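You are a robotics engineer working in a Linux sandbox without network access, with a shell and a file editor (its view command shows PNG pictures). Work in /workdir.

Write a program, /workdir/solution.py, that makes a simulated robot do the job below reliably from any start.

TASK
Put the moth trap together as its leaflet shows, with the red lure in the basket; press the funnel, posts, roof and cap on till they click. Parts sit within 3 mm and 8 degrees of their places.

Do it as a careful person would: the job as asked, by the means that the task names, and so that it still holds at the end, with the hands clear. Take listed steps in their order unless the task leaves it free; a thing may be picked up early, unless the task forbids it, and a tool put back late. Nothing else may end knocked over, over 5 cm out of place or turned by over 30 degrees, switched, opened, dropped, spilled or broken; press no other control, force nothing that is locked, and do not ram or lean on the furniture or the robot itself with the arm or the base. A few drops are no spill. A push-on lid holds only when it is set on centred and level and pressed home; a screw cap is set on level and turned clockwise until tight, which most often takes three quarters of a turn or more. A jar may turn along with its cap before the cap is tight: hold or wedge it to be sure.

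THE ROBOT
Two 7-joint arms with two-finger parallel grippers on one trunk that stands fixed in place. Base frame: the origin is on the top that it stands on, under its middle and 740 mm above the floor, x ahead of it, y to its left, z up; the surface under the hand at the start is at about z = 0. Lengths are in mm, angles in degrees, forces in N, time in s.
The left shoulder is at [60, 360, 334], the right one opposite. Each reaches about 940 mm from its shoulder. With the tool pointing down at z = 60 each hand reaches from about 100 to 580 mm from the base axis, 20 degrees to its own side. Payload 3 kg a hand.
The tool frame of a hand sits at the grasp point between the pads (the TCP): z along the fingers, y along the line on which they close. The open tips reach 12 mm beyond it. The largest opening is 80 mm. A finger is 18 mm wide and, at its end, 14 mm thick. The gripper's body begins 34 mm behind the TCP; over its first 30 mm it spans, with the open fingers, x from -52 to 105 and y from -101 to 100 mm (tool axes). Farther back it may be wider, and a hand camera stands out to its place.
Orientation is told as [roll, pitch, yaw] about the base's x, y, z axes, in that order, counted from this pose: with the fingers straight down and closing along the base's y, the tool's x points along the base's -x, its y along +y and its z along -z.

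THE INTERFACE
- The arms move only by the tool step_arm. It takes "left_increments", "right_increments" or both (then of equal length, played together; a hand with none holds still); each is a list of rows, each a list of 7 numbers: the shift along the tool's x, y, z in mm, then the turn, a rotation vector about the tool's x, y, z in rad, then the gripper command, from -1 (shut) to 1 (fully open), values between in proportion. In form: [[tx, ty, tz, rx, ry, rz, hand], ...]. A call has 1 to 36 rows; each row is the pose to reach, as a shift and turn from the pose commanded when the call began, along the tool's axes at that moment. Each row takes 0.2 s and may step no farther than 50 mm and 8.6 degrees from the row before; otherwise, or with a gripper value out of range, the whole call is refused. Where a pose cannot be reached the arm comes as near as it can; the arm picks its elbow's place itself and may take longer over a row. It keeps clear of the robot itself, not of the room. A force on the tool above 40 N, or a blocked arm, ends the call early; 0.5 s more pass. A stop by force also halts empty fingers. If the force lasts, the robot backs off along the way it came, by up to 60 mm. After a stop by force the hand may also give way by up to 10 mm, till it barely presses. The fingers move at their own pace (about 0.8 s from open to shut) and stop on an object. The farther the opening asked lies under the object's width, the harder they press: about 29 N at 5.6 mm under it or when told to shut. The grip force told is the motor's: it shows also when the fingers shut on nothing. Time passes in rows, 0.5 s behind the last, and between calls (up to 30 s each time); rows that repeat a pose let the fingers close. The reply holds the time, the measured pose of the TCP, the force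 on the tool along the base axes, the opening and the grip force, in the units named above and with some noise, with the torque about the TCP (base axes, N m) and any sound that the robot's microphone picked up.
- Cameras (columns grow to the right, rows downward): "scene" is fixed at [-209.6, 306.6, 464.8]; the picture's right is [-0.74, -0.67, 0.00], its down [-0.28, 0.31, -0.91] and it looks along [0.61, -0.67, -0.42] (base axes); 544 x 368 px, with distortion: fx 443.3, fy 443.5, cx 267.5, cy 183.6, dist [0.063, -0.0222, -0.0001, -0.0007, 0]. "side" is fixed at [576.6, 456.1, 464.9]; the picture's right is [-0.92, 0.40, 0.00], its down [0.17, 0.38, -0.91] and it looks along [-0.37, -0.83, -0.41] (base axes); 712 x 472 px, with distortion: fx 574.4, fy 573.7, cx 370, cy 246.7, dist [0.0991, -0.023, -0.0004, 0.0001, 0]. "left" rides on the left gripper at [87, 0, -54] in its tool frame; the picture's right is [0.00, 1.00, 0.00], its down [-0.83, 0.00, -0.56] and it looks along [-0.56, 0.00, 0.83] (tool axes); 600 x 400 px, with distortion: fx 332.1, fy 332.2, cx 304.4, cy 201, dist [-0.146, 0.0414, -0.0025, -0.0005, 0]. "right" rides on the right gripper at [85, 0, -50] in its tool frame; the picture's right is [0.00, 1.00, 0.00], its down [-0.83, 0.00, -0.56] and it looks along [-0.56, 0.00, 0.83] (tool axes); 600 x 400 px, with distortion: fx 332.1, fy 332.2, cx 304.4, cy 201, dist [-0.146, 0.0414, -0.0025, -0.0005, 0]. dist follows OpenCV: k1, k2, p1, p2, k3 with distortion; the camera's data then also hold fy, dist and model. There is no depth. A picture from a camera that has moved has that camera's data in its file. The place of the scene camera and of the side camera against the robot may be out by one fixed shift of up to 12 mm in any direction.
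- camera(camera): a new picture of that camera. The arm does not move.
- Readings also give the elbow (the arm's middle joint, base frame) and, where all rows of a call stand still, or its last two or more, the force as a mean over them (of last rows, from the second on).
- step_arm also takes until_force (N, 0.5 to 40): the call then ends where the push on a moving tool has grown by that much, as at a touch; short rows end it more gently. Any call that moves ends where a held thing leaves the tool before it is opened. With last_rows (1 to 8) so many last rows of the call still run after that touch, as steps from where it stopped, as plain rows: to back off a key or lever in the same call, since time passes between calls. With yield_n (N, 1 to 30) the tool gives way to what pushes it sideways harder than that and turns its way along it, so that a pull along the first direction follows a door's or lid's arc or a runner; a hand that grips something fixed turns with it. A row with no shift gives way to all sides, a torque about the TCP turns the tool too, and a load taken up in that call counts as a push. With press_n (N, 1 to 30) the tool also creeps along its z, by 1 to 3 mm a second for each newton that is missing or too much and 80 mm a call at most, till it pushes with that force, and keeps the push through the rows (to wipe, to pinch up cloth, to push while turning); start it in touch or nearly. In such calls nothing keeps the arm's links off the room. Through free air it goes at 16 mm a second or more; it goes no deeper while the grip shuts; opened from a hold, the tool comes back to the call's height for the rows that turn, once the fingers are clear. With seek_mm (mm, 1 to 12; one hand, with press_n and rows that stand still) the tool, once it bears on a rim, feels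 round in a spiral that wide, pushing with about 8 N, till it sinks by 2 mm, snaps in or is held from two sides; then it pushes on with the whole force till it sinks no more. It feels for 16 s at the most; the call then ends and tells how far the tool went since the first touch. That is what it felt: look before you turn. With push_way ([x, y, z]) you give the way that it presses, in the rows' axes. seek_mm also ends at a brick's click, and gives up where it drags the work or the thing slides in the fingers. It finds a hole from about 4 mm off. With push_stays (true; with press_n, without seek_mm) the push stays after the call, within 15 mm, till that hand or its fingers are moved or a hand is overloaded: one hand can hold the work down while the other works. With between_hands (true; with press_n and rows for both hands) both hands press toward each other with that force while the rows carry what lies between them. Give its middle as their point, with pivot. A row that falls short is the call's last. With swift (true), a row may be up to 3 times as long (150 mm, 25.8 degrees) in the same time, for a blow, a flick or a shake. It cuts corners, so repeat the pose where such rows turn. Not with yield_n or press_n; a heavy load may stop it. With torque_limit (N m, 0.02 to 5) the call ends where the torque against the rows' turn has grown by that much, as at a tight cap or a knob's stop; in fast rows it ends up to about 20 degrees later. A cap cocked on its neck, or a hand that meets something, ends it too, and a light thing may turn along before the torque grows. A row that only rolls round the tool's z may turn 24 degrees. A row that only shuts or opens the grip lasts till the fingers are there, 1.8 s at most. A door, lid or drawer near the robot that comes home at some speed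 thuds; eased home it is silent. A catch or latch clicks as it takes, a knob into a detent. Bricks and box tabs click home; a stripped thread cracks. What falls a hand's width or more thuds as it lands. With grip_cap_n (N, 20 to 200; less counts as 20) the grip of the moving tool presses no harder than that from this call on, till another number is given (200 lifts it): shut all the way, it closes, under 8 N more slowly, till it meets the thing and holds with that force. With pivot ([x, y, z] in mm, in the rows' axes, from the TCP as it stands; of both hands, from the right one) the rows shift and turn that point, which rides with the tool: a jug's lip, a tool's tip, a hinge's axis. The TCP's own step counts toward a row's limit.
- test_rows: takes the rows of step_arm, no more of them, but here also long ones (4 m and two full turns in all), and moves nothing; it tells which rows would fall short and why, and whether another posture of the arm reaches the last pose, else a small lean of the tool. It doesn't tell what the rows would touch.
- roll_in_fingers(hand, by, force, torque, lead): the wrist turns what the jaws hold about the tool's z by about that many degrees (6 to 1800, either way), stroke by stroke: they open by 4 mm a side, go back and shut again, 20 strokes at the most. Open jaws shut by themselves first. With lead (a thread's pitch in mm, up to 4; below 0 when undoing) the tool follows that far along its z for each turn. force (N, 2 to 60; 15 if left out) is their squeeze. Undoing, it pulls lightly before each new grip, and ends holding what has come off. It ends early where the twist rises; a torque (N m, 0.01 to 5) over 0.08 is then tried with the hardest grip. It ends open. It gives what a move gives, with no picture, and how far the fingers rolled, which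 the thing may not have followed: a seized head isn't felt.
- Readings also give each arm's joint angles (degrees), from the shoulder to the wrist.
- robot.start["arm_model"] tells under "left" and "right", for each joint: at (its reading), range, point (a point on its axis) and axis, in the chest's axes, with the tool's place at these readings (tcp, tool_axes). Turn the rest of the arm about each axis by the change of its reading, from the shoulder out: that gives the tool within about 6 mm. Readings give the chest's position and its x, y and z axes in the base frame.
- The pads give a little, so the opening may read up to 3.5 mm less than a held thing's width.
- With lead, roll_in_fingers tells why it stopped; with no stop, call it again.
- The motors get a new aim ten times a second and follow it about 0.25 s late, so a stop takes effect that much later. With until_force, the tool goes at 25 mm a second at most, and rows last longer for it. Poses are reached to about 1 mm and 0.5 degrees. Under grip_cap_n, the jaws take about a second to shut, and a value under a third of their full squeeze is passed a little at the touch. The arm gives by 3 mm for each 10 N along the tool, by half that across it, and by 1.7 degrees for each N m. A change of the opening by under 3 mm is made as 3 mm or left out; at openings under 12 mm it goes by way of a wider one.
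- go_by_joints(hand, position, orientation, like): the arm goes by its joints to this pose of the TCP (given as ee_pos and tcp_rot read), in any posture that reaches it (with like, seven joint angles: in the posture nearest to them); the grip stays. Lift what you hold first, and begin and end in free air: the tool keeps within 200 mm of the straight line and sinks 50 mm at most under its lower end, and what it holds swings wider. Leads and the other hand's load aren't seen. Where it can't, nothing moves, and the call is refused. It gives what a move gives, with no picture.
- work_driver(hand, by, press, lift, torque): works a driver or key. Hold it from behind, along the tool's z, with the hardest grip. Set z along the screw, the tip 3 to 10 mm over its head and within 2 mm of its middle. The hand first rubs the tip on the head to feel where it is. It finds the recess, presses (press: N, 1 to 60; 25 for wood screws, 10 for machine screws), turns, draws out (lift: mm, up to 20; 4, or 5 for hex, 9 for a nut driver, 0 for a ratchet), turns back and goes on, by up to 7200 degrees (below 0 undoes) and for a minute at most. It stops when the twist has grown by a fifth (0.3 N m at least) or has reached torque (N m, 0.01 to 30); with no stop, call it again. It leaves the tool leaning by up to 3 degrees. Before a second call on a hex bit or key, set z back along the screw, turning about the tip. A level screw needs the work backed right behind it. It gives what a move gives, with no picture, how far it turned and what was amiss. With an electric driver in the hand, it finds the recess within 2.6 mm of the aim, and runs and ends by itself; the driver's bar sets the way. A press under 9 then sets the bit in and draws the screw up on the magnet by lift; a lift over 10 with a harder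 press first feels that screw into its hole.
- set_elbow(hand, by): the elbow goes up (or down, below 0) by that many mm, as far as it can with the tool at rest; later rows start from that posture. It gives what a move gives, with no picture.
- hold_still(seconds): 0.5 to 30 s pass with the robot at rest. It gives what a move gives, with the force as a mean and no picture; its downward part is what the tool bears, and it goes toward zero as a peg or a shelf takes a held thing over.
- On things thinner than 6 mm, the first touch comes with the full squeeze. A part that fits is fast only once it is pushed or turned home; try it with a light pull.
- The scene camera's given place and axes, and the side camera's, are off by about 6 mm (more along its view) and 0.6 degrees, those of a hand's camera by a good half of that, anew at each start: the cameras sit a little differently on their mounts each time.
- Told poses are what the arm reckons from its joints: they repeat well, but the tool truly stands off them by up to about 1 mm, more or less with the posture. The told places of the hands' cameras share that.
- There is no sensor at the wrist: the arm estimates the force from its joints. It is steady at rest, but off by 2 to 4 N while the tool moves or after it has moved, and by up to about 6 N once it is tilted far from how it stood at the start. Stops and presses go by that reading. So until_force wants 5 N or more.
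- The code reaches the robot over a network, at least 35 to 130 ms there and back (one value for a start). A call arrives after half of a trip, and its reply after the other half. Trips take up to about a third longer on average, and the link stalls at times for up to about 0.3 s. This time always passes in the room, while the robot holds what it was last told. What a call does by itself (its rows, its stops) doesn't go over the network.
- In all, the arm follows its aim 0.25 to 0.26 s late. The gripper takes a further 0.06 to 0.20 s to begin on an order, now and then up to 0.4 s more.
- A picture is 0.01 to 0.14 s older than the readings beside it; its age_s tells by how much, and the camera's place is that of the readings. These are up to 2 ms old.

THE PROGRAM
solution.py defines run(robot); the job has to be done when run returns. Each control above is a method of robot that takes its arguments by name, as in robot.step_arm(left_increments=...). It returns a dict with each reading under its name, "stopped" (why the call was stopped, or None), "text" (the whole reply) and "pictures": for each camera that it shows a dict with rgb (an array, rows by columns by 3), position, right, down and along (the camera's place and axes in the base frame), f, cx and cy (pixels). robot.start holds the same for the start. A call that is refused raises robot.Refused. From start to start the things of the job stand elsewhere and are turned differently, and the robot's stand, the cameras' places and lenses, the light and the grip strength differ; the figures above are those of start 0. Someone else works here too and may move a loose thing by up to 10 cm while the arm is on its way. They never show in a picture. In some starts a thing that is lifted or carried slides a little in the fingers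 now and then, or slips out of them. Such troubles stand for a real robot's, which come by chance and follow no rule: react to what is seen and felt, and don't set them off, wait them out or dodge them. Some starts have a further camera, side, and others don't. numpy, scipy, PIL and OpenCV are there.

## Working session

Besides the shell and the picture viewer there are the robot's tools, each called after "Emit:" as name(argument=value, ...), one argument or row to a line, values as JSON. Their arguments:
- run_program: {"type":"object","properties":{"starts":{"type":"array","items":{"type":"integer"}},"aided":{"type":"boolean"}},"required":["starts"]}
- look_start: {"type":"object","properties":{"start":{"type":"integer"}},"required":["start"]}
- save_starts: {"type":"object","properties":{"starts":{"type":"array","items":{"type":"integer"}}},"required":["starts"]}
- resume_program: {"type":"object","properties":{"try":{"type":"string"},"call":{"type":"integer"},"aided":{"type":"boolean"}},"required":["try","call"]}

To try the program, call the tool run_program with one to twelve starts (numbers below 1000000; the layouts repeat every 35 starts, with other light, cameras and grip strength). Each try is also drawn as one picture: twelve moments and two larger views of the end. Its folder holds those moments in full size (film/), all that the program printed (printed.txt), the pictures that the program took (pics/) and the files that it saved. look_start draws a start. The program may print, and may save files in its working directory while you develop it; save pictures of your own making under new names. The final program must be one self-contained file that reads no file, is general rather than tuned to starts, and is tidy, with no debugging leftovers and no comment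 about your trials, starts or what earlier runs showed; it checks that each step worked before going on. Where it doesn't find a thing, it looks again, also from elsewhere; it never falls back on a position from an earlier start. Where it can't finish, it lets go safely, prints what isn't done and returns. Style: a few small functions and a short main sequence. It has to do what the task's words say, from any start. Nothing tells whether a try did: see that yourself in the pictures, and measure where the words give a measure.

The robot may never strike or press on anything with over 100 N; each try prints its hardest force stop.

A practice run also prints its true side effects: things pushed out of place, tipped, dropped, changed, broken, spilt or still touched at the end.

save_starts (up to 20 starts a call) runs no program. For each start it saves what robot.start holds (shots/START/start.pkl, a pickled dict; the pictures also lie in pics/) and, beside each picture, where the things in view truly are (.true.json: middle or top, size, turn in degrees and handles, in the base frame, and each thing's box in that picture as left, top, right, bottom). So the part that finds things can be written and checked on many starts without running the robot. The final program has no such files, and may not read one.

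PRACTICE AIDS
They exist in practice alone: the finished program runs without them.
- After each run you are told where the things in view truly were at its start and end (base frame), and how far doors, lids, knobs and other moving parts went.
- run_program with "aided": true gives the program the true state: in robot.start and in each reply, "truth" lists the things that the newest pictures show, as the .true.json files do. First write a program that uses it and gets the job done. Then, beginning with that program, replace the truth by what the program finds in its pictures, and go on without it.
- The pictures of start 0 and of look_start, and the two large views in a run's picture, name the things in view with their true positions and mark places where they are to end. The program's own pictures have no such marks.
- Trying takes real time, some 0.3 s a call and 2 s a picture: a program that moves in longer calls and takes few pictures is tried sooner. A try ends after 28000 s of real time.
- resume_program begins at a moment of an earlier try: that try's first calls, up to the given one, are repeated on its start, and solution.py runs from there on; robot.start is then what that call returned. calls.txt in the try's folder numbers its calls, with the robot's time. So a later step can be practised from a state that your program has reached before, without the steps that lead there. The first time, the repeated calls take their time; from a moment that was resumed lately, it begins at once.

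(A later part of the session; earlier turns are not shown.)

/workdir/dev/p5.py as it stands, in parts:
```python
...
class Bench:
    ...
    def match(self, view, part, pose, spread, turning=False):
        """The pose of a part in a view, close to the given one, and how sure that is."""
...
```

View /workdir/v/a.png

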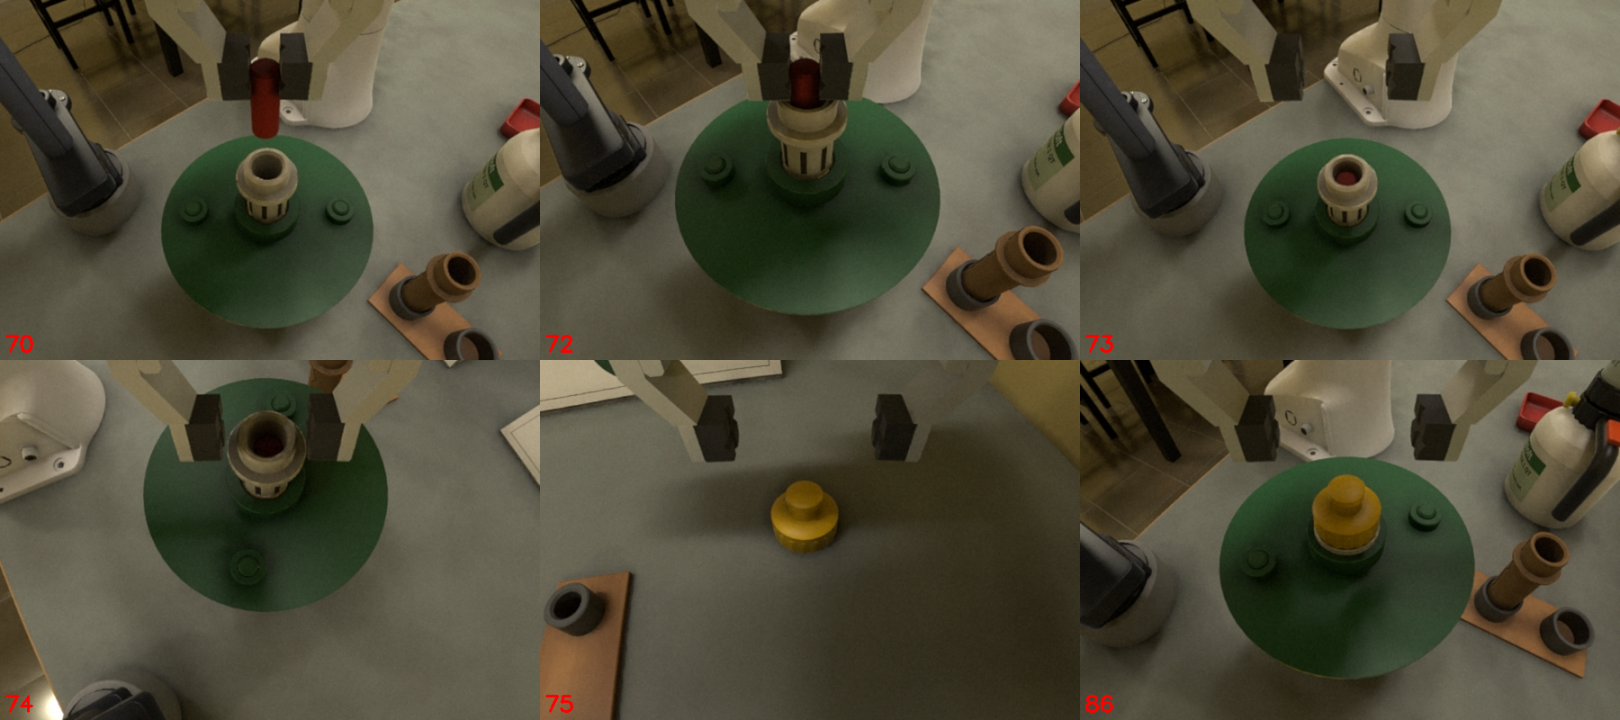

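Emit:
run_program(
  starts=[112,113,114,115,116,117,118,119,120,121,122,123],
  aided=true,
)

```text
start 112: the program ran to its end; ended at 336 s after 223 calls; force stops 1, the hardest at 40 N; side effects: none; picture: runs/013_start112/film.png
truly, at the start (base frame, mm): trap bucket middle [182.0, -161.0, 43.0], turned -171.0 degrees; lure basket middle [376.0, -241.0, 22.0], turned -167.0 degrees; red lure middle [273.0, -417.0, 16.0], turned -177.0 degrees; trap funnel middle [182.0, -7.0, 22.0], turned -13.0 degrees; roof post middle [238.0, -250.0, 39.0], turned -90.0 degrees; roof post middle [290.0, -250.0, 39.0], turned -90.0 degrees; trap roof middle [354.0, -51.0, 9.0], turned -72.0 degrees; basket cap middle [395.0, -430.0, 13.0], turned 178.0 degrees; leaflet middle [565.0, -150.0, 133.0], turned -90.0 degrees
truly, at the end (base frame, mm): trap bucket middle [247.0, -115.0, 43.0], turned -173.0 degrees; lure basket middle [248.0, -115.0, 155.0], turned -81.0 degrees; red lure middle [249.0, -116.0, 154.0], turned -167.0 degrees; trap funnel middle [247.0, -115.0, 81.0], turned -31.0 degrees; roof post middle [208.0, -92.0, 124.0], turned 42.0 degrees; roof post middle [287.0, -139.0, 124.0], turned -126.0 degrees; trap roof middle [247.0, -115.0, 155.0], turned -31.0 degrees; basket cap middle [248.0, -115.0, 180.0], turned -155.0 degrees; dosing cup middle [304.0, 370.0, 185.0], turned -90.0 degrees; leaflet middle [565.0, -150.0, 133.0], turned -90.0 degrees; hand sprayer middle [304.0, 369.0, 79.0], turned -90.0 degrees; leaflet middle [563.0, 370.0, 133.0], turned -90.0 degrees
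Again, as the part slipped out of the fingers
The trap is together.

start 113: the program ran to its end; ended at 318 s after 210 calls; force stops 0; side effects: none; picture: runs/013_start113/film.png
truly, at the start (base frame, mm): trap bucket middle [341.0, -143.0, 43.0], turned -88.0 degrees; lure basket middle [389.0, -369.0, 22.0], turned -163.0 degrees; red lure middle [448.0, -203.0, 16.0], turned -96.0 degrees; trap funnel middle [187.0, -21.0, 22.0], turned -68.0 degrees; roof post middle [288.0, -250.0, 39.0], turned -90.0 degrees; roof post middle [340.0, -250.0, 39.0], turned -90.0 degrees; trap roof middle [398.0, 18.0, 9.0], turned -67.0 degrees; basket cap middle [373.0, -307.0, 13.0], turned 21.0 degrees; leaflet middle [616.0, -147.0, 133.0], turned -90.0 degrees; cracked barrel middle [329.0, 185.0, 58.0], turned -90.0 degrees
truly, at the end (base frame, mm): trap bucket middle [309.0, -102.0, 43.0], turned -90.0 degrees; lure basket middle [309.0, -101.0, 155.0], turned 163.0 degrees; red lure middle [308.0, -102.0, 154.0], turned -93.0 degrees; trap funnel middle [309.0, -102.0, 81.0], turned -178.0 degrees; roof post middle [263.0, -104.0, 124.0], turned 47.0 degrees; roof post middle [355.0, -101.0, 124.0], turned -45.0 degrees; trap roof middle [309.0, -102.0, 155.0], turned -178.0 degrees; basket cap middle [309.0, -101.0, 180.0], turned 39.0 degrees; dosing cup middle [354.0, 370.0, 185.0], turned -90.0 degrees; lock ring middle [354.0, 370.0, 159.0], turned -90.0 degrees; hand sprayer middle [354.0, 369.0, 79.0], turned -90.0 degrees; leaflet middle [616.0, -147.0, 133.0], turned -90.0 degrees; leaflet middle [613.0, 370.0, 133.0], turned -90.0 degrees
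The trap is together.

start 114: the program ran to its end; ended at 364 s after 267 calls; force stops 0; side effects: none; picture: runs/013_start114/film.png
truly, at the start (base frame, mm): trap bucket middle [241.0, -343.0, 43.0], turned -169.0 degrees; lure basket middle [107.0, -486.0, 22.0], turned -100.0 degrees; red lure middle [394.0, -440.0, 16.0], turned 103.0 degrees; trap funnel middle [175.0, -179.0, 22.0], turned -145.0 degrees; roof post middle [288.0, -450.0, 39.0], turned -90.0 degrees; roof post middle [340.0, -450.0, 39.0], turned -90.0 degrees; trap roof middle [405.0, -280.0, 9.0], turned -90.0 degrees; basket cap middle [386.0, -548.0, 13.0], turned -117.0 degrees; leaflet middle [613.0, 170.0, 133.0], turned -90.0 degrees; cracked barrel middle [329.0, -15.0, 58.0], turned -90.0 degrees; leaflet middle [620.0, -348.0, 133.0], turned -91.0 degrees
truly, at the end (base frame, mm): trap bucket middle [307.0, -158.0, 43.0], turned -150.0 degrees; lure basket middle [308.0, -157.0, 155.0], turned -17.0 degrees; red lure middle [306.0, -158.0, 154.0], turned 119.0 degrees; trap funnel middle [307.0, -158.0, 81.0], turned 119.0 degrees; roof post middle [284.0, -118.0, 124.0], turned 0.0 degrees; roof post middle [329.0, -198.0, 124.0], turned -49.0 degrees; trap roof middle [307.0, -158.0, 155.0], turned -61.0 degrees; basket cap middle [314.0, -546.0, 13.0], turned -124.0 degrees; leaflet middle [620.0, -348.0, 133.0], turned -91.0 degrees; cracked barrel middle [329.0, -15.0, 58.0], turned -90.0 degrees
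Not done, as the cap does not go in. Still to go on: cap.

start 115: the program ran to its end; ended at 312 s after 217 calls; force stops 0; side effects: none; picture: runs/013_start115/film.png
truly, at the start (base frame, mm): trap bucket middle [388.0, -151.0, 43.0], turned 116.0 degrees; lure basket middle [142.0, -230.0, 22.0], turned 52.0 degrees; red lure middle [258.0, -73.0, 16.0], turned 113.0 degrees; trap funnel middle [133.0, -70.0, 22.0], turned 5.0 degrees; roof post middle [288.0, -250.0, 39.0], turned -90.0 degrees; roof post middle [340.0, -250.0, 39.0], turned -90.0 degrees; trap roof middle [336.0, 33.0, 9.0], turned -84.0 degrees; basket cap middle [346.0, -322.0, 13.0], turned -138.0 degrees; leaflet middle [615.0, -150.0, 133.0], turned -90.0 degrees; cracked barrel middle [329.0, 185.0, 58.0], turned -90.0 degrees; leaflet middle [613.0, 370.0, 133.0], turned -90.0 degrees
truly, at the end (base frame, mm): trap bucket middle [419.0, -106.0, 43.0], turned 117.0 degrees; lure basket middle [419.0, -106.0, 155.0], turned 100.0 degrees; red lure middle [420.0, -106.0, 154.0], turned 139.0 degrees; trap funnel middle [419.0, -106.0, 81.0], turned 12.0 degrees; roof post middle [464.0, -96.0, 124.0], turned 11.0 degrees; roof post middle [374.0, -115.0, 124.0], turned -73.0 degrees; trap roof middle [419.0, -106.0, 155.0], turned -168.0 degrees; basket cap middle [419.0, -106.0, 180.0], turned 131.0 degrees; dosing cup middle [354.0, 370.0, 185.0], turned -90.0 degrees; leaflet middle [615.0, -150.0, 133.0], turned -90.0 degrees; hand sprayer middle [354.0, 369.0, 79.0], turned -90.0 degrees; leaflet middle [613.0, 370.0, 133.0], turned -90.0 degrees
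The trap is together.

start 116: the program ran to its end; ended at 315 s after 212 calls; force stops 0; side effects: none; picture: runs/013_start116/film.png
truly, at the start (base frame, mm): trap bucket middle [169.0, -180.0, 43.0], turned 86.0 degrees; lure basket middle [361.0, -399.0, 22.0], turned 114.0 degrees; red lure middle [341.0, -342.0, 16.0], turned -146.0 degrees; trap funnel middle [182.0, -47.0, 22.0], turned -90.0 degrees; roof post middle [288.0, -250.0, 39.0], turned -90.0 degrees; roof post middle [340.0, -250.0, 39.0], turned -90.0 degrees; trap roof middle [353.0, -41.0, 9.0], turned -93.0 degrees; basket cap middle [395.0, -209.0, 13.0], turned -29.0 degrees; leaflet middle [615.0, -150.0, 133.0], turned -90.0 degrees; cracked barrel middle [329.0, 185.0, 58.0], turned -90.0 degrees
truly, at the end (base frame, mm): trap bucket middle [214.0, 86.0, 43.0], turned -172.0 degrees; lure basket middle [214.0, 86.0, 155.0], turned -114.0 degrees; red lure middle [216.0, 88.0, 154.0], turned -151.0 degrees; trap funnel middle [214.0, 86.0, 81.0], turned -136.0 degrees; roof post middle [181.0, 54.0, 124.0], turned 46.0 degrees; roof post middle [247.0, 118.0, 124.0], turned -131.0 degrees; trap roof middle [214.0, 86.0, 155.0], turned -136.0 degrees; basket cap middle [214.0, 86.0, 180.0], turned 137.0 degrees; hand sprayer middle [354.0, 369.0, 79.0], turned -90.0 degrees; leaflet middle [615.0, -150.0, 133.0], turned -90.0 degrees; cracked barrel middle [329.0, 185.0, 58.0], turned -90.0 degrees; leaflet middle [613.0, 370.0, 133.0], turned -90.0 degrees
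The trap is together.

start 117: the program ran to its end; ended at 337 s after 250 calls; force stops 0; side effects: none; picture: runs/013_start117/film.png
truly, at the start (base frame, mm): trap bucket middle [204.0, -224.0, 43.0], turned 168.0 degrees; lure basket middle [439.0, -212.0, 22.0], turned 54.0 degrees; red lure middle [462.0, -319.0, 16.0], turned 152.0 degrees; trap funnel middle [251.0, 13.0, 22.0], turned -172.0 degrees; roof post middle [288.0, -250.0, 39.0], turned -90.0 degrees; roof post middle [340.0, -250.0, 39.0], turned -90.0 degrees; trap roof middle [417.0, -48.0, 9.0], turned -101.0 degrees; basket cap middle [416.0, -346.0, 13.0], turned -138.0 degrees; leaflet middle [620.0, -157.0, 133.0], turned -90.0 degrees; cracked barrel middle [329.0, 185.0, 58.0], turned -90.0 degrees
truly, at the end (base frame, mm): trap bucket middle [290.0, -123.0, 43.0], turned 172.0 degrees; lure basket middle [291.0, -123.0, 155.0], turned 153.0 degrees; red lure middle [290.0, -122.0, 154.0], turned 92.0 degrees; trap funnel middle [290.0, -123.0, 81.0], turned 136.0 degrees; roof post middle [323.0, -155.0, 124.0], turned -75.0 degrees; roof post middle [257.0, -91.0, 124.0], turned -91.0 degrees; trap roof middle [290.0, -123.0, 155.0], turned 136.0 degrees; basket cap middle [291.0, -123.0, 180.0], turned -107.0 degrees; dosing cup middle [354.0, 370.0, 185.0], turned -90.0 degrees; lock ring middle [354.0, 370.0, 159.0], turned -90.0 degrees; leaflet middle [620.0, -157.0, 133.0], turned -90.0 degrees; hand sprayer middle [354.0, 369.0, 79.0], turned -90.0 degrees; leaflet middle [613.0, 370.0, 133.0], turned -90.0 degrees
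The trap is together.

start 118: the program ran to its end; ended at 409 s after 305 calls; force stops 0; side effects: none; picture: runs/013_start118/film.png
truly, at the start (base frame, mm): trap bucket middle [337.0, -145.0, 43.0], turned -86.0 degrees; lure basket middle [462.0, -187.0, 22.0], turned 179.0 degrees; red lure middle [396.0, -223.0, 16.0], turned 83.0 degrees; trap funnel middle [184.0, -33.0, 22.0], turned -97.0 degrees; roof post middle [288.0, -250.0, 39.0], turned -90.0 degrees; roof post middle [340.0, -250.0, 39.0], turned -90.0 degrees; trap roof middle [398.0, 9.0, 9.0], turned -80.0 degrees; basket cap middle [433.0, -330.0, 13.0], turned -64.0 degrees; leaflet middle [615.0, -150.0, 133.0], turned -90.0 degrees; cracked barrel middle [329.0, 185.0, 58.0], turned -90.0 degrees
truly, at the end (base frame, mm): trap bucket middle [307.0, -114.0, 43.0], turned -75.0 degrees; lure basket middle [307.0, -115.0, 155.0], turned -117.0 degrees; red lure middle [307.0, -116.0, 154.0], turned 71.0 degrees; trap funnel middle [307.0, -114.0, 81.0], turned -148.0 degrees; roof post middle [269.0, -139.0, 124.0], turned 95.0 degrees; roof post middle [346.0, -89.0, 124.0], turned -117.0 degrees; trap roof middle [307.0, -114.0, 155.0], turned 32.0 degrees; basket cap middle [470.0, -257.0, 13.0], turned -107.0 degrees; dosing cup middle [354.0, 370.0, 185.0], turned -90.0 degrees; lock ring middle [354.0, 370.0, 159.0], turned -90.0 degrees; hand sprayer middle [354.0, 369.0, 79.0], turned -90.0 degrees; leaflet middle [615.0, -150.0, 133.0], turned -90.0 degrees; leaflet middle [613.0, 370.0, 133.0], turned -90.0 degrees
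Again, as the part slipped out of the fingers
Not done, as the cap does not go in. Still to go on: cap.

start 119: the program ran to its end; ended at 384 s after 266 calls; force stops 0; side effects: none; picture: runs/013_start119/film.png
truly, at the start (base frame, mm): trap bucket middle [294.0, -440.0, 43.0], turned -44.0 degrees; lure basket middle [195.0, -224.0, 22.0], turned 14.0 degrees; red lure middle [443.0, -271.0, 16.0], turned -26.0 degrees; trap funnel middle [227.0, -9.0, 22.0], turned 102.0 degrees; roof post middle [288.0, -300.0, 39.0], turned -90.0 degrees; roof post middle [340.0, -300.0, 39.0], turned -90.0 degrees; trap roof middle [434.0, -50.0, 9.0], turned -90.0 degrees; basket cap middle [413.0, -159.0, 13.0], turned -50.0 degrees; leaflet middle [615.0, -200.0, 133.0], turned -90.0 degrees; cracked barrel middle [329.0, 135.0, 58.0], turned -90.0 degrees; dosing cup middle [354.0, 320.0, 185.0], turned -90.0 degrees; leaflet middle [613.0, 320.0, 133.0], turned -90.0 degrees; hand sprayer middle [354.0, 319.0, 79.0], turned -90.0 degrees
truly, at the end (base frame, mm): trap bucket middle [391.0, -422.0, 43.0], turned 30.0 degrees; lure basket middle [392.0, -422.0, 155.0], turned 15.0 degrees; red lure middle [393.0, -420.0, 154.0], turned 1.0 degrees; trap funnel middle [391.0, -422.0, 81.0], turned -11.0 degrees; roof post middle [346.0, -413.0, 124.0], turned -127.0 degrees; roof post middle [437.0, -431.0, 124.0], turned -86.0 degrees; trap roof middle [391.0, -422.0, 155.0], turned -11.0 degrees; basket cap middle [413.0, -159.0, 13.0], turned -49.0 degrees; dosing cup middle [354.0, 320.0, 185.0], turned -90.0 degrees; leaflet middle [615.0, -200.0, 133.0], turned -90.0 degrees; hand sprayer middle [354.0, 319.0, 79.0],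 turned -90.0 degrees
Not done, as the cap does not go in. Still to go on: cap.

start 120: the program ran to its end; ended at 342 s after 232 calls; force stops 0; side effects: none; picture: runs/013_start120/film.png
truly, at the start (base frame, mm): trap bucket middle [309.0, -150.0, 43.0], turned 175.0 degrees; lure basket middle [210.0, -174.0, 22.0], turned -115.0 degrees; red lure middle [417.0, -292.0, 16.0], turned 118.0 degrees; trap funnel middle [228.0, 68.0, 22.0], turned 91.0 degrees; roof post middle [288.0, -250.0, 39.0], turned -90.0 degrees; roof post middle [340.0, -250.0, 39.0], turned -90.0 degrees; trap roof middle [414.0, 8.0, 9.0], turned -85.0 degrees; basket cap middle [467.0, -212.0, 13.0], turned -106.0 degrees; leaflet middle [615.0, -150.0, 133.0], turned -90.0 degrees; cracked barrel middle [329.0, 185.0, 58.0], turned -90.0 degrees; dosing cup middle [354.0, 370.0, 185.0], turned -90.0 degrees; hand sprayer middle [354.0, 369.0, 79.0], turned -90.0 degrees; leaflet middle [613.0, 370.0, 133.0], turned -90.0 degrees
truly, at the end (base frame, mm): trap bucket middle [382.0, -119.0, 43.0], turned 177.0 degrees; lure basket middle [383.0, -118.0, 155.0], turned -99.0 degrees; red lure middle [384.0, -120.0, 154.0], turned 179.0 degrees; trap funnel middle [382.0, -119.0, 81.0], turned 104.0 degrees; roof post middle [394.0, -164.0, 124.0], turned 30.0 degrees; roof post middle [371.0, -74.0, 124.0], turned 32.0 degrees; trap roof middle [382.0, -119.0, 155.0], turned -76.0 degrees; basket cap middle [383.0, -118.0, 180.0], turned -16.0 degrees; dosing cup middle [354.0, 370.0, 185.0], turned -90.0 degrees; hand sprayer middle [354.0, 369.0, 79.0], turned -90.0 degrees; leaflet middle [615.0, -150.0, 133.0], turned -90.0 degrees; leaflet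 middle [613.0, 370.0, 133.0], turned -90.0 degrees
The trap is together.

start 121: the program ran to its end; ended at 279 s after 187 calls; force stops 0; side effects: none; picture: runs/013_start121/film.png
truly, at the start (base frame, mm): trap bucket middle [426.0, -153.0, 43.0], turned 172.0 degrees; lure basket middle [229.0, -184.0, 22.0], turned 31.0 degrees; red lure middle [262.0, -333.0, 16.0], turned 172.0 degrees; trap funnel middle [230.0, -63.0, 22.0], turned -155.0 degrees; roof post middle [288.0, -250.0, 39.0], turned -90.0 degrees; roof post middle [340.0, -250.0, 39.0], turned -90.0 degrees; trap roof middle [419.0, 3.0, 9.0], turned -88.0 degrees; basket cap middle [371.0, -352.0, 13.0], turned -55.0 degrees; leaflet middle [615.0, -150.0, 133.0], turned -90.0 degrees; cracked barrel middle [329.0, 185.0, 58.0], turned -90.0 degrees; dosing cup middle [354.0, 370.0, 185.0], turned -90.0 degrees
truly, at the end (base frame, mm): trap bucket middle [428.0, -151.0, 43.0], turned 170.0 degrees; lure basket middle [429.0, -150.0, 155.0], turned 63.0 degrees; red lure middle [431.0, -150.0, 154.0], turned 96.0 degrees; trap funnel middle [428.0, -151.0, 81.0], turned -152.0 degrees; roof post middle [388.0, -172.0, 124.0], turned -62.0 degrees; roof post middle [469.0, -129.0, 124.0], turned -58.0 degrees; trap roof middle [428.0, -151.0, 155.0], turned 28.0 degrees; basket cap middle [429.0, -150.0, 180.0], turned -33.0 degrees; dosing cup middle [354.0, 370.0, 185.0], turned -90.0 degrees; hand sprayer middle [354.0, 369.0, 79.0], turned -90.0 degrees; leaflet middle [615.0, -150.0, 133.0], turned -90.0 degrees; leaflet middle [613.0, 370.0, 133.0], turned -90.0 degrees
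The trap is together.

start 122: the program ran to its end; ended at 313 s after 225 calls; force stops 0; side effects: none; picture: runs/013_start122/film.png
truly, at the start (base frame, mm): trap bucket middle [211.0, -136.0, 43.0], turned -66.0 degrees; lure basket middle [289.0, -320.0, 22.0], turned -94.0 degrees; red lure middle [361.0, -166.0, 16.0], turned -173.0 degrees; trap funnel middle [125.0, 20.0, 22.0], turned -87.0 degrees; roof post middle [238.0, -250.0, 39.0], turned -90.0 degrees; roof post middle [290.0, -250.0, 39.0], turned -90.0 degrees; trap roof middle [366.0, -67.0, 9.0], turned -92.0 degrees; basket cap middle [375.0, -305.0, 13.0], turned -99.0 degrees; leaflet middle [565.0, -149.0, 133.0], turned -90.0 degrees; cracked barrel middle [279.0, 185.0, 58.0], turned -90.0 degrees; dosing cup middle [304.0, 370.0, 185.0], turned -90.0 degrees; leaflet middle [563.0, 370.0, 133.0], turned -90.0 degrees; lock ring middle [304.0, 370.0, 159.0], turned -90.0 degrees
truly, at the end (base frame, mm): trap bucket middle [219.0, -76.0, 43.0], turned -67.0 degrees; lure basket middle [219.0, -75.0, 155.0], turned -62.0 degrees; red lure middle [219.0, -75.0, 154.0], turned -157.0 degrees; trap funnel middle [219.0, -76.0, 81.0], turned -74.0 degrees; roof post middle [232.0, -120.0, 124.0], turned -114.0 degrees; roof post middle [206.0, -31.0, 124.0], turned -105.0 degrees; trap roof middle [219.0, -76.0, 155.0], turned -73.0 degrees; basket cap middle [219.0, -75.0, 180.0], turned -54.0 degrees; dosing cup middle [304.0, 370.0, 185.0], turned -90.0 degrees; leaflet middle [565.0, -149.0, 133.0], turned -90.0 degrees; lock ring middle [304.0, 370.0, 159.0], turned -90.0 degrees; hand sprayer middle [304.0, 369.0, 79.0], turned -90.0 degrees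; leaflet middle [563.0, 370.0, 133.0], turned -90.0 degrees
The trap is together.

start 123: the program ran to its end; ended at 306 s after 212 calls; force stops 0; side effects: none; picture: runs/013_start123/film.png
truly, at the start (base frame, mm): trap bucket middle [318.0, -191.0, 43.0], turned -93.0 degrees; lure basket middle [344.0, -397.0, 22.0], turned 165.0 degrees; red lure middle [226.0, -259.0, 16.0], turned 156.0 degrees; trap funnel middle [204.0, -11.0, 22.0], turned -44.0 degrees; roof post middle [288.0, -300.0, 39.0], turned -90.0 degrees; roof post middle [340.0, -300.0, 39.0], turned -90.0 degrees; trap roof middle [402.0, -46.0, 9.0], turned -95.0 degrees; basket cap middle [441.0, -198.0, 13.0], turned -36.0 degrees; leaflet middle [615.0, -200.0, 133.0], turned -90.0 degrees; leaflet middle [613.0, 320.0, 133.0], turned -90.0 degrees
truly, at the end (base frame, mm): trap bucket middle [295.0, -99.0, 43.0], turned -39.0 degrees; lure basket middle [295.0, -98.0, 155.0], turned 152.0 degrees; red lure middle [226.0, -259.0, 16.0], turned 156.0 degrees; trap funnel middle [295.0, -99.0, 81.0], turned -118.0 degrees; roof post middle [274.0, -139.0, 124.0], turned -117.0 degrees; roof post middle [317.0, -58.0, 124.0], turned -146.0 degrees; trap roof middle [295.0, -99.0, 155.0], turned -118.0 degrees; basket cap middle [441.0, -198.0, 13.0], turned -36.0 degrees; dosing cup middle [354.0, 320.0, 185.0], turned -90.0 degrees; lock ring middle [354.0, 320.0, 159.0], turned -90.0 degrees; leaflet middle [615.0, -200.0, 133.0], turned -90.0 degrees; hand sprayer middle [354.0, 319.0, 79.0], turned -90.0 degrees
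Not done, as the arm finds no way there. Still to go on: red lure, cap.
```

```bash
cd /workdir; for s in 114 119; do echo "#### $s"; sed -n '/===== cap/,$p' runs/013_start$s/log.txt | cut -c1-210 | head -42; done
```

```text
#### 114
===== cap
   283.3 follow<step<open_to [ 306.7 -158.   240.9] [-0.6 12.  15.5] F [-1.   0.5 -0.9] o 51.6 g 0.1 [ 34 -27   3 158   6  60  18]
   plan 10.0 (array([  0. ,   0. ,  16.1,   4.7,  11.4, -44.8]), array([-25.,  11.,  -5., 152.,   8.,  29.,   7.]))
   287.1 swing<travel<take [ 418.4 -325.7  160.5] [  1.3  12.6 -13.9] F [-0.6  1.   0.3] o 51.6 g 0.1 [  4  -8  -1 155   7  45  12]
   288.7 swing<travel<take [ 385.4 -548.2   65.7] [ -0.2  12.2 -44.1] F [-0.1  1.1  0.3] o 51.6 g 0.1 [-25  11  -5 152   8  29   7]
     pic 57 t429 cap d=[-56.6   2.1   0.7] tilt 0/0
   close cap 0.0 [-0.3 -1.1 -0.   0.  -0.  -0.5]
     pic 58 t430 cap d=[-71.6   2.1   0.7] tilt 0/0
   spot cap [(0.55, 319, -547)]
   plan 10.0 (array([  0. ,   0. ,  16.1,   4.7,  11.4, -44.8]), array([-33.,   5.,  -3., 162.,   4.,  25.,   4.]))
   292.6 swing<travel<take [ 318.6 -546.4   65.7] [ -0.2  12.  -44. ] F [ 1.3 -0.1 -0.5] o 51.6 g 0.0 [-27   5  -8 162   5  25   4]
     pic 59 t436
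   close cap 0.59 [-5.1  0.4 -0.1  0.  -0.1 -1.1]
   294.8 follow<step<close_in [ 314.8 -546.3   33.2] [  0.2  12.1 -44.8] F [-0.5 -0.9  1.8] o 51.6 g 0.1 [-33  12  -2 161   8  19   1]
     pic 60 t438
   close cap 0.6 [-0.2 -0.1  0.2 -0.1 -0.1 -2.4]
   296.8 follow<step<close_in [ 313.9 -546.2   15.2] [ -0.1  11.9 -47.5] F [-0.6 -0.5  1.5] o 51.6 g 0.1 [-34  16  -1 160  11  15   2]
   297.9 follow<step<open_to [ 313.9 -546.3   15.3] [ -0.1  11.9 -47.5] F [-0.5 -0.5  1.7] o 29.9 g 37.8 [-34  16  -1 160  11  15   2]
     pic 61 t441
   gripped 0.61 [-0.1 -0.1  0.2 -0.  -0.1 -2.6]
   300.3 follow<step<take [ 313.8 -545.9   65.3] [ -0.1  11.9 -47.5] F [-0.5 -0.4 -1.4] o 29.9 g 38.2 [-32   4  -4 163   6  24   6]
   choose 5 gap, dex [37.5, 0.57] [ 34. -26.   3. 160.   9.  57.  28.]
   302.4 swing<travel<approach [ 383.1 -313.4  183. ] [ -2.5  11.  -10.7] F [-1.  -2.  -0.6] o 29.9 g 37.9 [  7 -18   0 161   2  48  17]
   303.9 swing<travel<approach [ 306.7 -157.3  230.5] [-0.4 12.1  2.2] F [ 0.4 -1.   0. ] o 29.9 g 37.9 [ 33 -26   3 160   9  57  28]
     pic 62 t448 HELD cap d=[-0.1 -0.2 -0.8] tilt 0/0
   held 0.64 [-0.1 -0.   0.1 -0.   0.1 -0. ] 0.64 [-0.3 -0.   0.2 -0.   0.3 -0. ]
   trap 0.4 [ 0.  -0.2  0.2 -0.   0.  -0.4]
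   305.4 follow<step<insert [ 307.  -157.3  213.5] [-0.1 12.1  1.8] F [-0.7 -1.2  1.4] o 29.9 g 37.6 [ 33 -24   3 161  10  54  28]
   306.4 follow<step<insert [ 307.  -157.   202.3] [-0.2 12.2  1.8] F [-0.1 -0.9  1.5] o 29.9 g 37.9 [ 34 -22   3 162  10  52  28]
     pic 63 t452 HELD cap d=[ 0.6  0.3 -1.1] tilt 0/0
   held 0.61 [-0.1  0.   0.   0.   0.   0. ] 0.61 [ 0.   0.   0.  -0.1  0.3  0.7]
   trap 0.44 [ 0.   0.3  0.2  0.1  0.  -0.2]
   307.6 follow<step<insert [ 307.  -157.9  197.1] [-0.2 12.1  1.8] F [-0.7 -0.3  0.9] o 29.9 g 38.3 [ 34 -22   3 162  10  50  27]
     pic 64 t455 HELD cap d=[ 0.2  0.3 -0.4] tilt 0/0
   held 0.61 [-0.  0.  0.  0. -0.  0.] 0.61 [-0.  -0.  -0.  -0.3 -0.2  1.5]
   trap 0.45 [-0.2 -0.1  0.4  0.   0.1  0.2]
   off [ 0.1 -0.5 -0.5 -0.   0.   0.1]
   310.0 follow<step<insert [ 307.2 -157.5  190.5] [-0.2 12.2  1.9] F [-1.   0.4 -1. ] o 29.9 g 38.0 [ 34 -21   3 162  10  49  27] TOUCH
   foot 174.76112606590453 tight 169
   311.2 follow<step<insert [ 306.4 -157.   202.3] [-0.2 12.1  1.8] F [-0.8 -1.  -1.3] o 29.9 g 38.5 [ 33 -23   3 162  10  52  27]
   311.9 follow<step<insert [ 307.  -158.3  203.6] [-0.2 12.1  1.8] F [-0.7 -0.4 -0.9] o 29.9 g 37.6 [ 33 -23   3 162  10  52  27]
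     pic 65 t461 HELD cap d=[ 0.5 -0.5 -0.9] tilt 0/0
#### 119
===== cap
   299.1 follow<step<open_to [ 392.9 -420.5  239. ] [ 1.   1.9 49.3] F [0.3 0.8 0.5] o 51.5 g 0.0 [ -9 -29  -1 162  -2  49 -58]
   plan 5.0 (array([ 0. ,  0. , 14.5,  0. ,  0. , 90. ]), array([ 27.,  13.,   2., 154.,  -2.,  14., -59.]))
   302.6 swing<travel<take [ 470.2 -263.3  186.7] [-5.  -2.5 73.3] F [ 0.2 -0.9 -0.5] o 51.5 g 0.0 [ 14  -9   0 155  -1  28 -59]
   304.1 swing<travel<take [ 416.  -159.2   64. ] [ 0.   0.  89.6] F [0.1 0.1 2. ] o 51.5 g 0.1 [ 27  13   2 154  -2  14 -59]
     pic 59 t447
   close cap 0.58 [-2.2  0.4 -0.6  0.  -0.  -1.3]
   306.4 follow<step<close_in [ 413.9 -158.7   32.6] [ 0.  -0.1 88.6] F [-0.3 -1.6  0.7] o 51.5 g 0.1 [ 28  19   1 153  -2   9 -57]
     pic 60 t449
   close cap 0.61 [-0.1  0.3  0.   0.  -0.1 -1.8]
   308.8 follow<step<close_in [ 413.6 -158.5   13.8] [ 0.1 -0.1 86.5] F [-1.7 -1.6  2. ] o 51.5 g 0.0 [ 28  22   1 152  -2   6 -56]
   310.3 follow<step<open_to [ 413.6 -158.5   13.9] [ 0.  -0.1 86.5] F [-1.7 -1.6  2.1] o 29.8 g 36.5 [ 28  22   1 152  -2   6 -56]
     pic 61 t453
   gripped 0.47 [ 0.5 -0.   0.   0.2 -0.1  0.2]
   312.9 follow<step<take [ 412.9 -159.1   63.5] [ 0.1 -0.1 86.5] F [0.4 1.  0.5] o 29.8 g 35.7 [ 27  12   2 154  -1  13 -56]
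   choose 4 gap, dex [37.5, 0.56] [-10. -28.  -0. 164.  -0.  45. -59.]
   315.3 swing<travel<approach [ 460.9 -288.6  191.3] [-2.8 -2.4 66.8] F [ 0.9 -0.5 -0.1] o 29.8 g 35.7 [ 10 -11   0 156   1  31 -58]
   316.9 swing<travel<approach [ 392.9 -420.5  229.2] [ 0.5  0.3 48.8] F [ 0.   0.4 -1. ] o 29.8 g 36.2 [-10 -28   0 163   0  45 -59]
     pic 62 t462 HELD cap d=[ 0.8  0.6 -1. ] tilt 1/0
   held 0.46 [-0.1  0.   0.   0.  -0.  -0. ] 0.48 [-0.5  0.   0.2  0.  -0.3 -2.7]
   trap 0.43 [-0.3 -0.3  0.4 -0.1  0.2  0.3]
   319.3 follow<step<insert [ 392.  -421.6  211.6] [ 0.   0.3 48.9] F [ 0.2 -0.6 -1.1] o 29.8 g 35.9 [-11 -26   0 165   0  41 -59]
   320.4 follow<step<insert [ 393.1 -421.   201.9] [ 0.1  0.3 49.4] F [ 0.4 -1.5  0.2] o 29.8 g 36.3 [-10 -24   0 165   0  39 -60]
     pic 63 t468 HELD cap d=[ 0.8 -0.2 -1.2] tilt 0/0
   held 0.49 [-0. -0.  0. -0. -0.  0.] 0.49 [-0.  -0.   0.  -0.1 -0.2  0. ]
   trap 0.42 [-0.2 -0.1  0.1  0.  -0.  -0.1]
   322.2 follow<step<insert [ 392.  -421.3  195.1] [ 0.6  0.3 48.9] F [ 0.6 -0.9  1.6] o 29.8 g 35.6 [-10 -23   0 165   0  38 -59]
     pic 64 t471 HELD cap d=[ 0.5 -0.2 -1. ] tilt 1/0
   held 0.48 [-0.1  0.   0.  -0.  -0.   0. ] 0.5 [-0.3  0.   0.2 -0.  -0.2  1.6]
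   trap 0.45 [ 0.3 -0.1  0.3 -0.  -0.1 -0. ]
   off [-0.1  0.2 -0.  -0.3 -0.   0.1]
   324.8 follow<step<insert [ 392.7 -421.7  188.6] [ 0.6  0.3 48.9] F [-0.3  0.3  2.7] o 29.8 g 36.6 [-10 -22   0 166   0  37 -59] TOUCH
   foot 174.38084662775012 tight 169
   326.0 follow<step<insert [ 392.2 -421.6  201.5] [ 0.6  0.3 48.9] F [ 0.5 -1.3  0.8] o 29.8 g 36.3 [-10 -24   0 165   0  40 -59]
   326.9 follow<step<insert [ 392.  -421.5  202.3] [ 0.1  0.3 48.9] F [ 0.6 -1.   0.8] o 29.8 g 36.8 [-10 -24   0 165   0  39 -59]
     pic 65 t478 HELD cap d=[ 0.5  0.1 -0.6] tilt 0/0
   held 0.49 [ 0.   0.   0.1 -0.1 -0.1  0. ] 0.5 [ 0.1 -0.  -0.   0.  -0.5  1.5]
   trap 0.41 [ 0.2 -0.1  0.4 -0.  -0.1 -0. ]
   328.5 follow<step<insert [ 392.5 -421.7  194.9] [ 0.1  0.3 48.9] F [0.9 0.6 1.9] o 29.8 g 36.1 [-10 -23   0 166   0  38 -59]
     pic 66 t481 HELD cap d=[ 0.5  0.1 -1.1] tilt 0/0
   held 0.48 [-0.1  0.   0.  -0.1 -0.1  0.1] 0.5 [-0.1 -0.  -0.  -0.  -0.4  1.7]
   trap 0.45 [ 0.2 -0.1  0.4 -0.  -0.1 -0. ]
```

```bash
cd /workdir && sed -n '/===== red lure/,$p' runs/013_start123/log.txt | cut -c1-200 | head -30; grep -c refused runs/013_*/log.txt | tr '\n' ' '; grep -c strayed runs/013_*/log.txt | tr '\n' ' '
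```

```text
===== red lure
   270.9 follow<step<open_to [294.  -98.9 227. ] [  0.4 -23.5 163.9] F [-1.7 -1.1 -3.5] o 32.5 g 0.1 [  43  -17   -3  153   21   60 -137]
   plan 45.0 (array([  0. ,   0. ,  30.6,   4.7,  11.4, -44.8]), array([  -2.,   10.,   11.,  160., -156.,  -19., -149.]))
   276.2 swing<travel<take [ 458.9 -285.5  181.5] [  32.7   -0.7 -149.9] F [ 0.2 -0.7 -1.5] o 32.5 g 0.1 [  27   -8   -9  154  -56   42 -146]
   278.8 swing<travel<take [ 465.6 -383.2  120.6] [ 35.2 -26.5 -86.6] F [ 1.1 -0.7 -1.8] o 32.5 g 0.0 [  15    1  -18  156 -133   24 -155]
   refused [  -2.   10.   11.  160. -156.  -19. -149.] [21.5]
   283.6 follow<swing<travel [ 235.6 -260.    77.9] [  1.1  10.2 -45.9] F [-0.3 -2.1 -2.1] o 32.5 g 0.1 [   1   10    8  160 -153  -17 -151] right hand out of reach, approached as far as the arm can: 
     pic 58 t419
   close red lure 0.77 [-0.3  1.2 -0.1 -0.1 -0.1 -0.7]
   284.7 follow<step<close_in [ 235.6 -259.9   76.5] [  1.1  10.2 -45.9] F [-0.2 -2.2 -1.4] o 32.5 g 0.2 [   1   10    8  160 -153  -17 -151] right hand out of reach, approached as far as the arm can:
   285.5 follow<step<rise [ 235.7 -259.9   80.3] [  1.1  10.2 -45.9] F [-0.5 -2.4 -3. ] o 32.5 g 0.1 [   2    9    8  160 -154  -18 -150]
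   plan 44.0 (array([  0. ,   0. ,  31.6,   9.4,  22.7, -44.3]), array([  -9.,   18.,    8.,  157., -147.,  -27., -167.]))
   refused [  -9.   18.    8.  157. -147.  -27. -167.] [29.1]
   289.1 follow<swing<travel [ 235.7 -260.    80.2] [  1.1  10.2 -45.9] F [-0.3 -2.4 -3. ] o 32.5 g 0.0 [   2    9    8  160 -154  -18 -150] right hand out of reach, approached as far as the arm can: 
   strayed [  -9.   18.    8.  157. -147.  -27. -167.]
   refused [  -9.   18.    8.  157. -147.  -27. -167.] [29.1]
   290.3 follow<swing<travel [ 235.8 -260.    80.2] [  1.1  10.2 -45.9] F [-0.4 -2.3 -3. ] o 32.5 g 0.1 [   2    9    8  160 -154  -18 -150] right hand out of reach, approached as far as the arm can: 
   strayed [  -9.   18.    8.  157. -147.  -27. -167.]
   refused [  -9.   18.    8.  157. -147.  -27. -167.] [29.1]
   291.4 follow<swing<travel [ 235.7 -260.    80.2] [  1.1  10.2 -45.9] F [-0.4 -2.3 -3. ] o 32.5 g 0.0 [   2    9    8  160 -154  -18 -150] right hand out of reach, approached as far as the arm can: 
   strayed [  -9.   18.    8.  157. -147.  -27. -167.]
   refused [  -9.   18.    8.  157. -147.  -27. -167.] [29.1]
   292.6 follow<swing<travel [ 235.7 -260.    80.2] [  1.1  10.2 -45.9] F [-0.4 -2.3 -3. ] o 32.5 g 0.0 [   2    9    8  160 -154  -18 -150] right hand out of reach, approached as far as the arm can: 
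   strayed [  -9.   18.    8.  157. -147.  -27. -167.]
   refused [  -9.   18.    8.  157. -147.  -27. -167.] [29.1]
   293.8 follow<swing<travel [ 235.7 -260.    80.2] [  1.1  10.2 -45.9] F [-0.4 -2.4 -3. ] o 32.5 g 0.1 [   2    9    8  160 -154  -18 -150] right hand out of reach, approached as far as the arm can: 
   strayed [  -9.   18.    8.  157. -147.  -27. -167.]
   refused [  -9.   18.    8.  157. -147.  -27. -167.] [29.1]
   294.9 follow<swing<travel [ 235.7 -260.    80.2] [  1.1  10.2 -45.9] F [-0.4 -2.3 -3. ] o 32.5 g 0.0 [   2    9    8  160 -154  -18 -150] right hand out of reach, approached as far as the arm can: 
   strayed [  -9.   18.    8.  157. -147.  -27. -167.]
runs/013_start112/log.txt:0 runs/013_start113/log.txt:0 runs/013_start114/log.txt:0 runs/013_start115/log.txt:0 runs/013_start116/log.txt:0 runs/013_start117/log.txt:0 runs/013_start118/log.txt:0 runs/013_start119/log.txt:0 runs/013_start120/log.txt:0 runs/013_start121/log.txt:0 runs/013_start122/log.txt:0 runs/013_start123/log.txt:10 runs/013_start112/log.txt:0 runs/013_start113/log.txt:0 runs/013_start114/log.txt:0 runs/013_start115/log.txt:0 runs/013_start116/log.txt:0 runs/013_start117/log.txt:0 runs/013_start118/log.txt:0 runs/013_start119/log.txt:0 runs/013_start120/log.txt:0 runs/013_start121/log.txt:0 runs/013_start122/log.txt:0 runs/013_start123/log.txt:9 
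```

```bash
cd /workdir && cat > dev/ins.py <<'EOF'
import sys,glob,re
for d in sorted(glob.glob('runs/'+sys.argv[1])):
    out=[]
    for l in open(d+'/log.txt'):
        if l.startswith('====='): out.append('\n  '+l[6:].strip()+':')
        elif l.startswith('   foot'): out.append('t%.1f'%float(l.split()[1]))
        elif l.startswith('   pressed'): w=l.split(); out.append('p%s>%.1f'%(w[1],float(w[2])))
        elif l.startswith('   seated'): w=re.findall(r'-?\d+\.\d*',l); out.append('S(%s,%s)'%(w[0],w[3]))
        elif l.startswith('   spot') and out: out.append('spot')
        elif l.startswith(('   refused','   strayed')): out.append(l.split()[0])
        elif 'left the tool' in l: out.append('SLIP')
        if 'snap' in l: out.append('snap')
        if 'press<press_on_top' in l: out.append('top')
    t=' '.join(out)
    print(d[5:],t if len(sys.argv)<3 else ' '.join(x for x in t.split('\n') if re.match('  ('+sys.argv[2]+')',x)))
EOF
python3 dev/ins.py "013*" "cap"; python3 dev/ins.py "013*" "basket|red";  python3 dev/ins.py "013*" "first|second"; python3 dev/ins.py "013*" "funnel|roof"; grep -h "out of reach" runs/013_start123/*.txt | head -2
```

```text
013_start112   cap: t174.3 t168.8 snap p15>167.4 S(0.51,0.4)
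013_start113   cap: t168.1 p15>167.9 snap p22>166.8 S(0.54,0.8)
013_start114   cap: spot t174.8 t173.8 t174.7 t174.0 t175.1 t174.5 t176.4 t175.1
013_start115   cap: t168.3 snap p15>167.0 S(0.64,-0.2)
013_start116   cap: t169.3 p15>169.2 snap p22>168.0 S(0.52,0.9)
013_start117   cap: t174.2 t174.0 t175.5 t173.8 t174.2 t168.0 snap p15>166.9 S(0.52,0.8)
013_start118   cap: SLIP spot spot spot spot spot spot spot spot spot spot spot spot t177.4 t177.8 t177.8 t177.5 t177.4 t177.8 t177.8 t177.4
013_start119   cap: t174.4 t173.5 t175.8 t173.2 t174.9 t174.8 t175.9 t174.9
013_start120   cap: t168.7 p15>168.5 snap p22>167.4 S(0.63,-0.1)
013_start121   cap: t168.4 snap p15>167.1 S(0.55,0.9)
013_start122   cap: t174.0 t173.2 t175.4 t168.0 p15>167.6 snap p22>166.7 S(0.42,0.6)
013_start123 
013_start112   basket: t158.4 p15>154.6 p22>144.0 p30>133.8 p30>133.6 S(0.55,0.1)    red lure: t160.9 S(1.0,0.) 
013_start113   basket: t157.3 p15>156.3 p22>155.6 p30>134.3 p30>127.3 p30>127.2 S(0.52,0.3)    red lure: t160.5 S(0.96,0.) 
013_start114   basket: t161.6 p15>161.4 p22>153.2 p30>134.6 p30>133.6 p30>133.6 S(0.58,0.6)    red lure: t160.9 S(0.66,0.) 
013_start115   basket: t134.4 p15>134.1 S(0.54,-0.9)    red lure: t160.4 S(0.97,-0.) 
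013_start116   basket: t157.7 p15>151.7 p22>133.5 p30>133.3 S(0.42,1.4)    red lure: t162.2 S(0.91,0.) 
013_start117   basket: t160.2 p15>153.5 p22>135.5 p30>132.6 p30>132.6 S(0.52,0.8)    red lure: t161.1 S(0.79,0.) 
013_start118   basket: t133.2 p15>133.2 S(0.51,0.4)    red lure: t161.4 S(0.48,0.) 
013_start119   basket: t157.9 p15>154.7 p22>144.5 p30>133.5 p30>133.2 S(0.37,2.1)    red lure: t160.8 S(0.71,0.) 
013_start120   basket: spot t160.9 p15>158.5 p22>153.9 p30>138.2 p30>133.3 p30>133.3 S(0.55,-0.3)    red lure: t172.3 t172.5 t172.8 t159.7 S(0.93,0.) 
013_start121   basket: t161.7 p15>156.4 p22>145.6 p30>134.3 p30>134.2 S(0.51,1.6)    red lure: t160.7 S(0.97,0.) 
013_start122   basket: t160.7 p15>157.1 p22>150.9 p30>133.8 p30>133.8 S(0.52,-0.1)    red lure: t160.3 S(0.69,0.) 
013_start123   basket: t134.2 p15>134.1 S(0.47,0.7)    red lure: refused refused strayed refused strayed refused strayed refused strayed refused strayed refused strayed refused strayed refused strayed refused strayed
013_start112   first post: SLIP t89.8 p15>89.5 snap p22>88.5 S(0.39,1.)    second post: t91.0 snap p15>89.6 S(0.38,0.3) 
013_start113   first post: t90.1 p15>89.9 snap p22>88.8 S(0.57,-0.2)    second post: t91.3 p15>91.2 p22>91.0 snap p30>90.1 S(0.31,1.3) 
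013_start114   first post: t100.5 t90.5 p15>90.3 snap p22>89.3 S(0.58,-0.2)    second post: t90.4 p15>90.1 snap p22>89.1 S(0.5,-1.) 
013_start115   first post: t90.3 p15>89.9 snap p22>89.2 S(0.53,1.)    second post: t100.4 t99.9 t90.4 p15>90.1 snap p22>89.2 S(0.52,0.8) 
013_start116   first post: t90.3 snap p15>89.0 S(0.57,0.2)    second post: t100.3 t91.1 snap p15>89.9 S(0.37,0.6) 
013_start117   first post: t90.3 p15>89.9 snap p22>89.1 S(0.5,0.8)    second post: t99.6 t90.2 snap p15>89.0 S(0.56,0.4) 
013_start118   first post: t89.9 snap p15>88.8 S(0.5,0.4)    second post: t91.5 p15>91.0 snap p22>90.2 S(0.3,1.) 
013_start119   first post: t90.0 p15>89.7 snap p22>88.5 S(0.53,0.3)    second post: t101.0 t100.8 t91.6 snap p15>90.5 S(0.34,1.8) 
013_start120   first post: t90.4 snap p15>88.8 S(0.56,0.5)    second post: t90.5 snap p15>89.4 S(0.5,0.3) 
013_start121   first post: t90.4 snap p15>89.2 S(0.53,-0.4)    second post: t90.7 snap p15>89.6 S(0.41,1.9) 
013_start122   first post: t90.6 snap p15>89.6 S(0.53,0.2)    second post: spot t91.4 p15>91.2 snap p22>90.2 S(0.34,0.5) 
013_start123   first post: t88.8 snap p15>87.5 S(0.59,0.8)    second post: t98.8 t99.7 t98.8 t100.1 t101.2 t90.1 snap p15>88.6 S(0.38,0.1) 
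013_start112   funnel: t60.4 S(0.65,1.6) snap S(0.66,0.5)    roof: t148.2 p15>147.8 snap p22>146.7 S(0.52,0.9) 
013_start113   funnel: t59.9 S(0.61,1.5) snap S(0.67,0.2)    roof: t147.7 p15>147.4 snap p22>146.3 S(0.51,0.5) 
013_start114   funnel: t60.1 S(0.66,1.4) snap S(0.68,0.3)    roof: t147.7 p15>147.4 snap p22>146.7 S(0.53,1.) 
013_start115   funnel: t59.7 S(0.62,1.3) snap S(0.6,-0.)    roof: t147.6 p15>147.3 p22>147.2 snap p30>146.3 S(0.48,0.6) 
013_start116   funnel: t61.1 S(0.68,2.9) snap S(0.65,1.7)    roof: t148.8 p15>148.4 p22>148.1 snap p30>147.3 S(0.45,1.6) 
013_start117   funnel: t59.5 S(0.62,1.2) snap S(0.65,-0.1)    roof: t152.9 t147.8 p15>147.4 snap p22>146.2 S(0.51,-0.4) 
013_start118   funnel: t59.7 S(0.66,1.3) snap S(0.67,0.2)    roof: t147.7 p15>147.4 snap p22>146.0 S(0.52,0.8) 
013_start119   funnel: t59.8 S(0.66,1.3) snap S(0.63,0.1)    roof: t147.7 p15>147.3 snap p22>146.3 S(0.52,0.6) 
013_start120   funnel: t60.1 S(0.63,0.9) snap S(0.65,0.2)    roof: t147.8 p15>147.5 snap p22>146.4 S(0.52,-0.1) 
013_start121   funnel: t60.4 S(0.59,1.9) snap S(0.64,0.3)    roof: t148.0 p15>147.6 snap p22>146.6 S(0.5,0.8) 
013_start122   funnel: t60.1 S(0.62,1.1) snap S(0.65,-0.2)    roof: t147.6 p15>147.4 snap p22>146.5 S(0.51,0.8) 
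013_start123   funnel: t59.8 S(0.65,1.4) snap S(0.65,0.)    roof: t148.0 p15>147.6 snap p22>146.7 S(0.48,-0.6) 
   283.6 follow<swing<travel [ 235.6 -260.    77.9] [  1.1  10.2 -45.9] F [-0.3 -2.1 -2.1] o 32.5 g 0.1 [   1   10    8  160 -153  -17 -151] right hand out of reach, approached as far as the arm can: row 20 (row 20: the arm would meet the robot's body; short by 9.0 mm and 2.0 degrees)
   284.7 follow<step<close_in [ 235.6 -259.9   76.5] [  1.1  10.2 -45.9] F [-0.2 -2.2 -1.4] o 32.5 g 0.2 [   1   10    8  160 -153  -17 -151] right hand out of reach, approached as far as the arm can: row 1 (row 1: the arm would meet the robot's body; short by 3.0 mm and 0.0 degrees)
```

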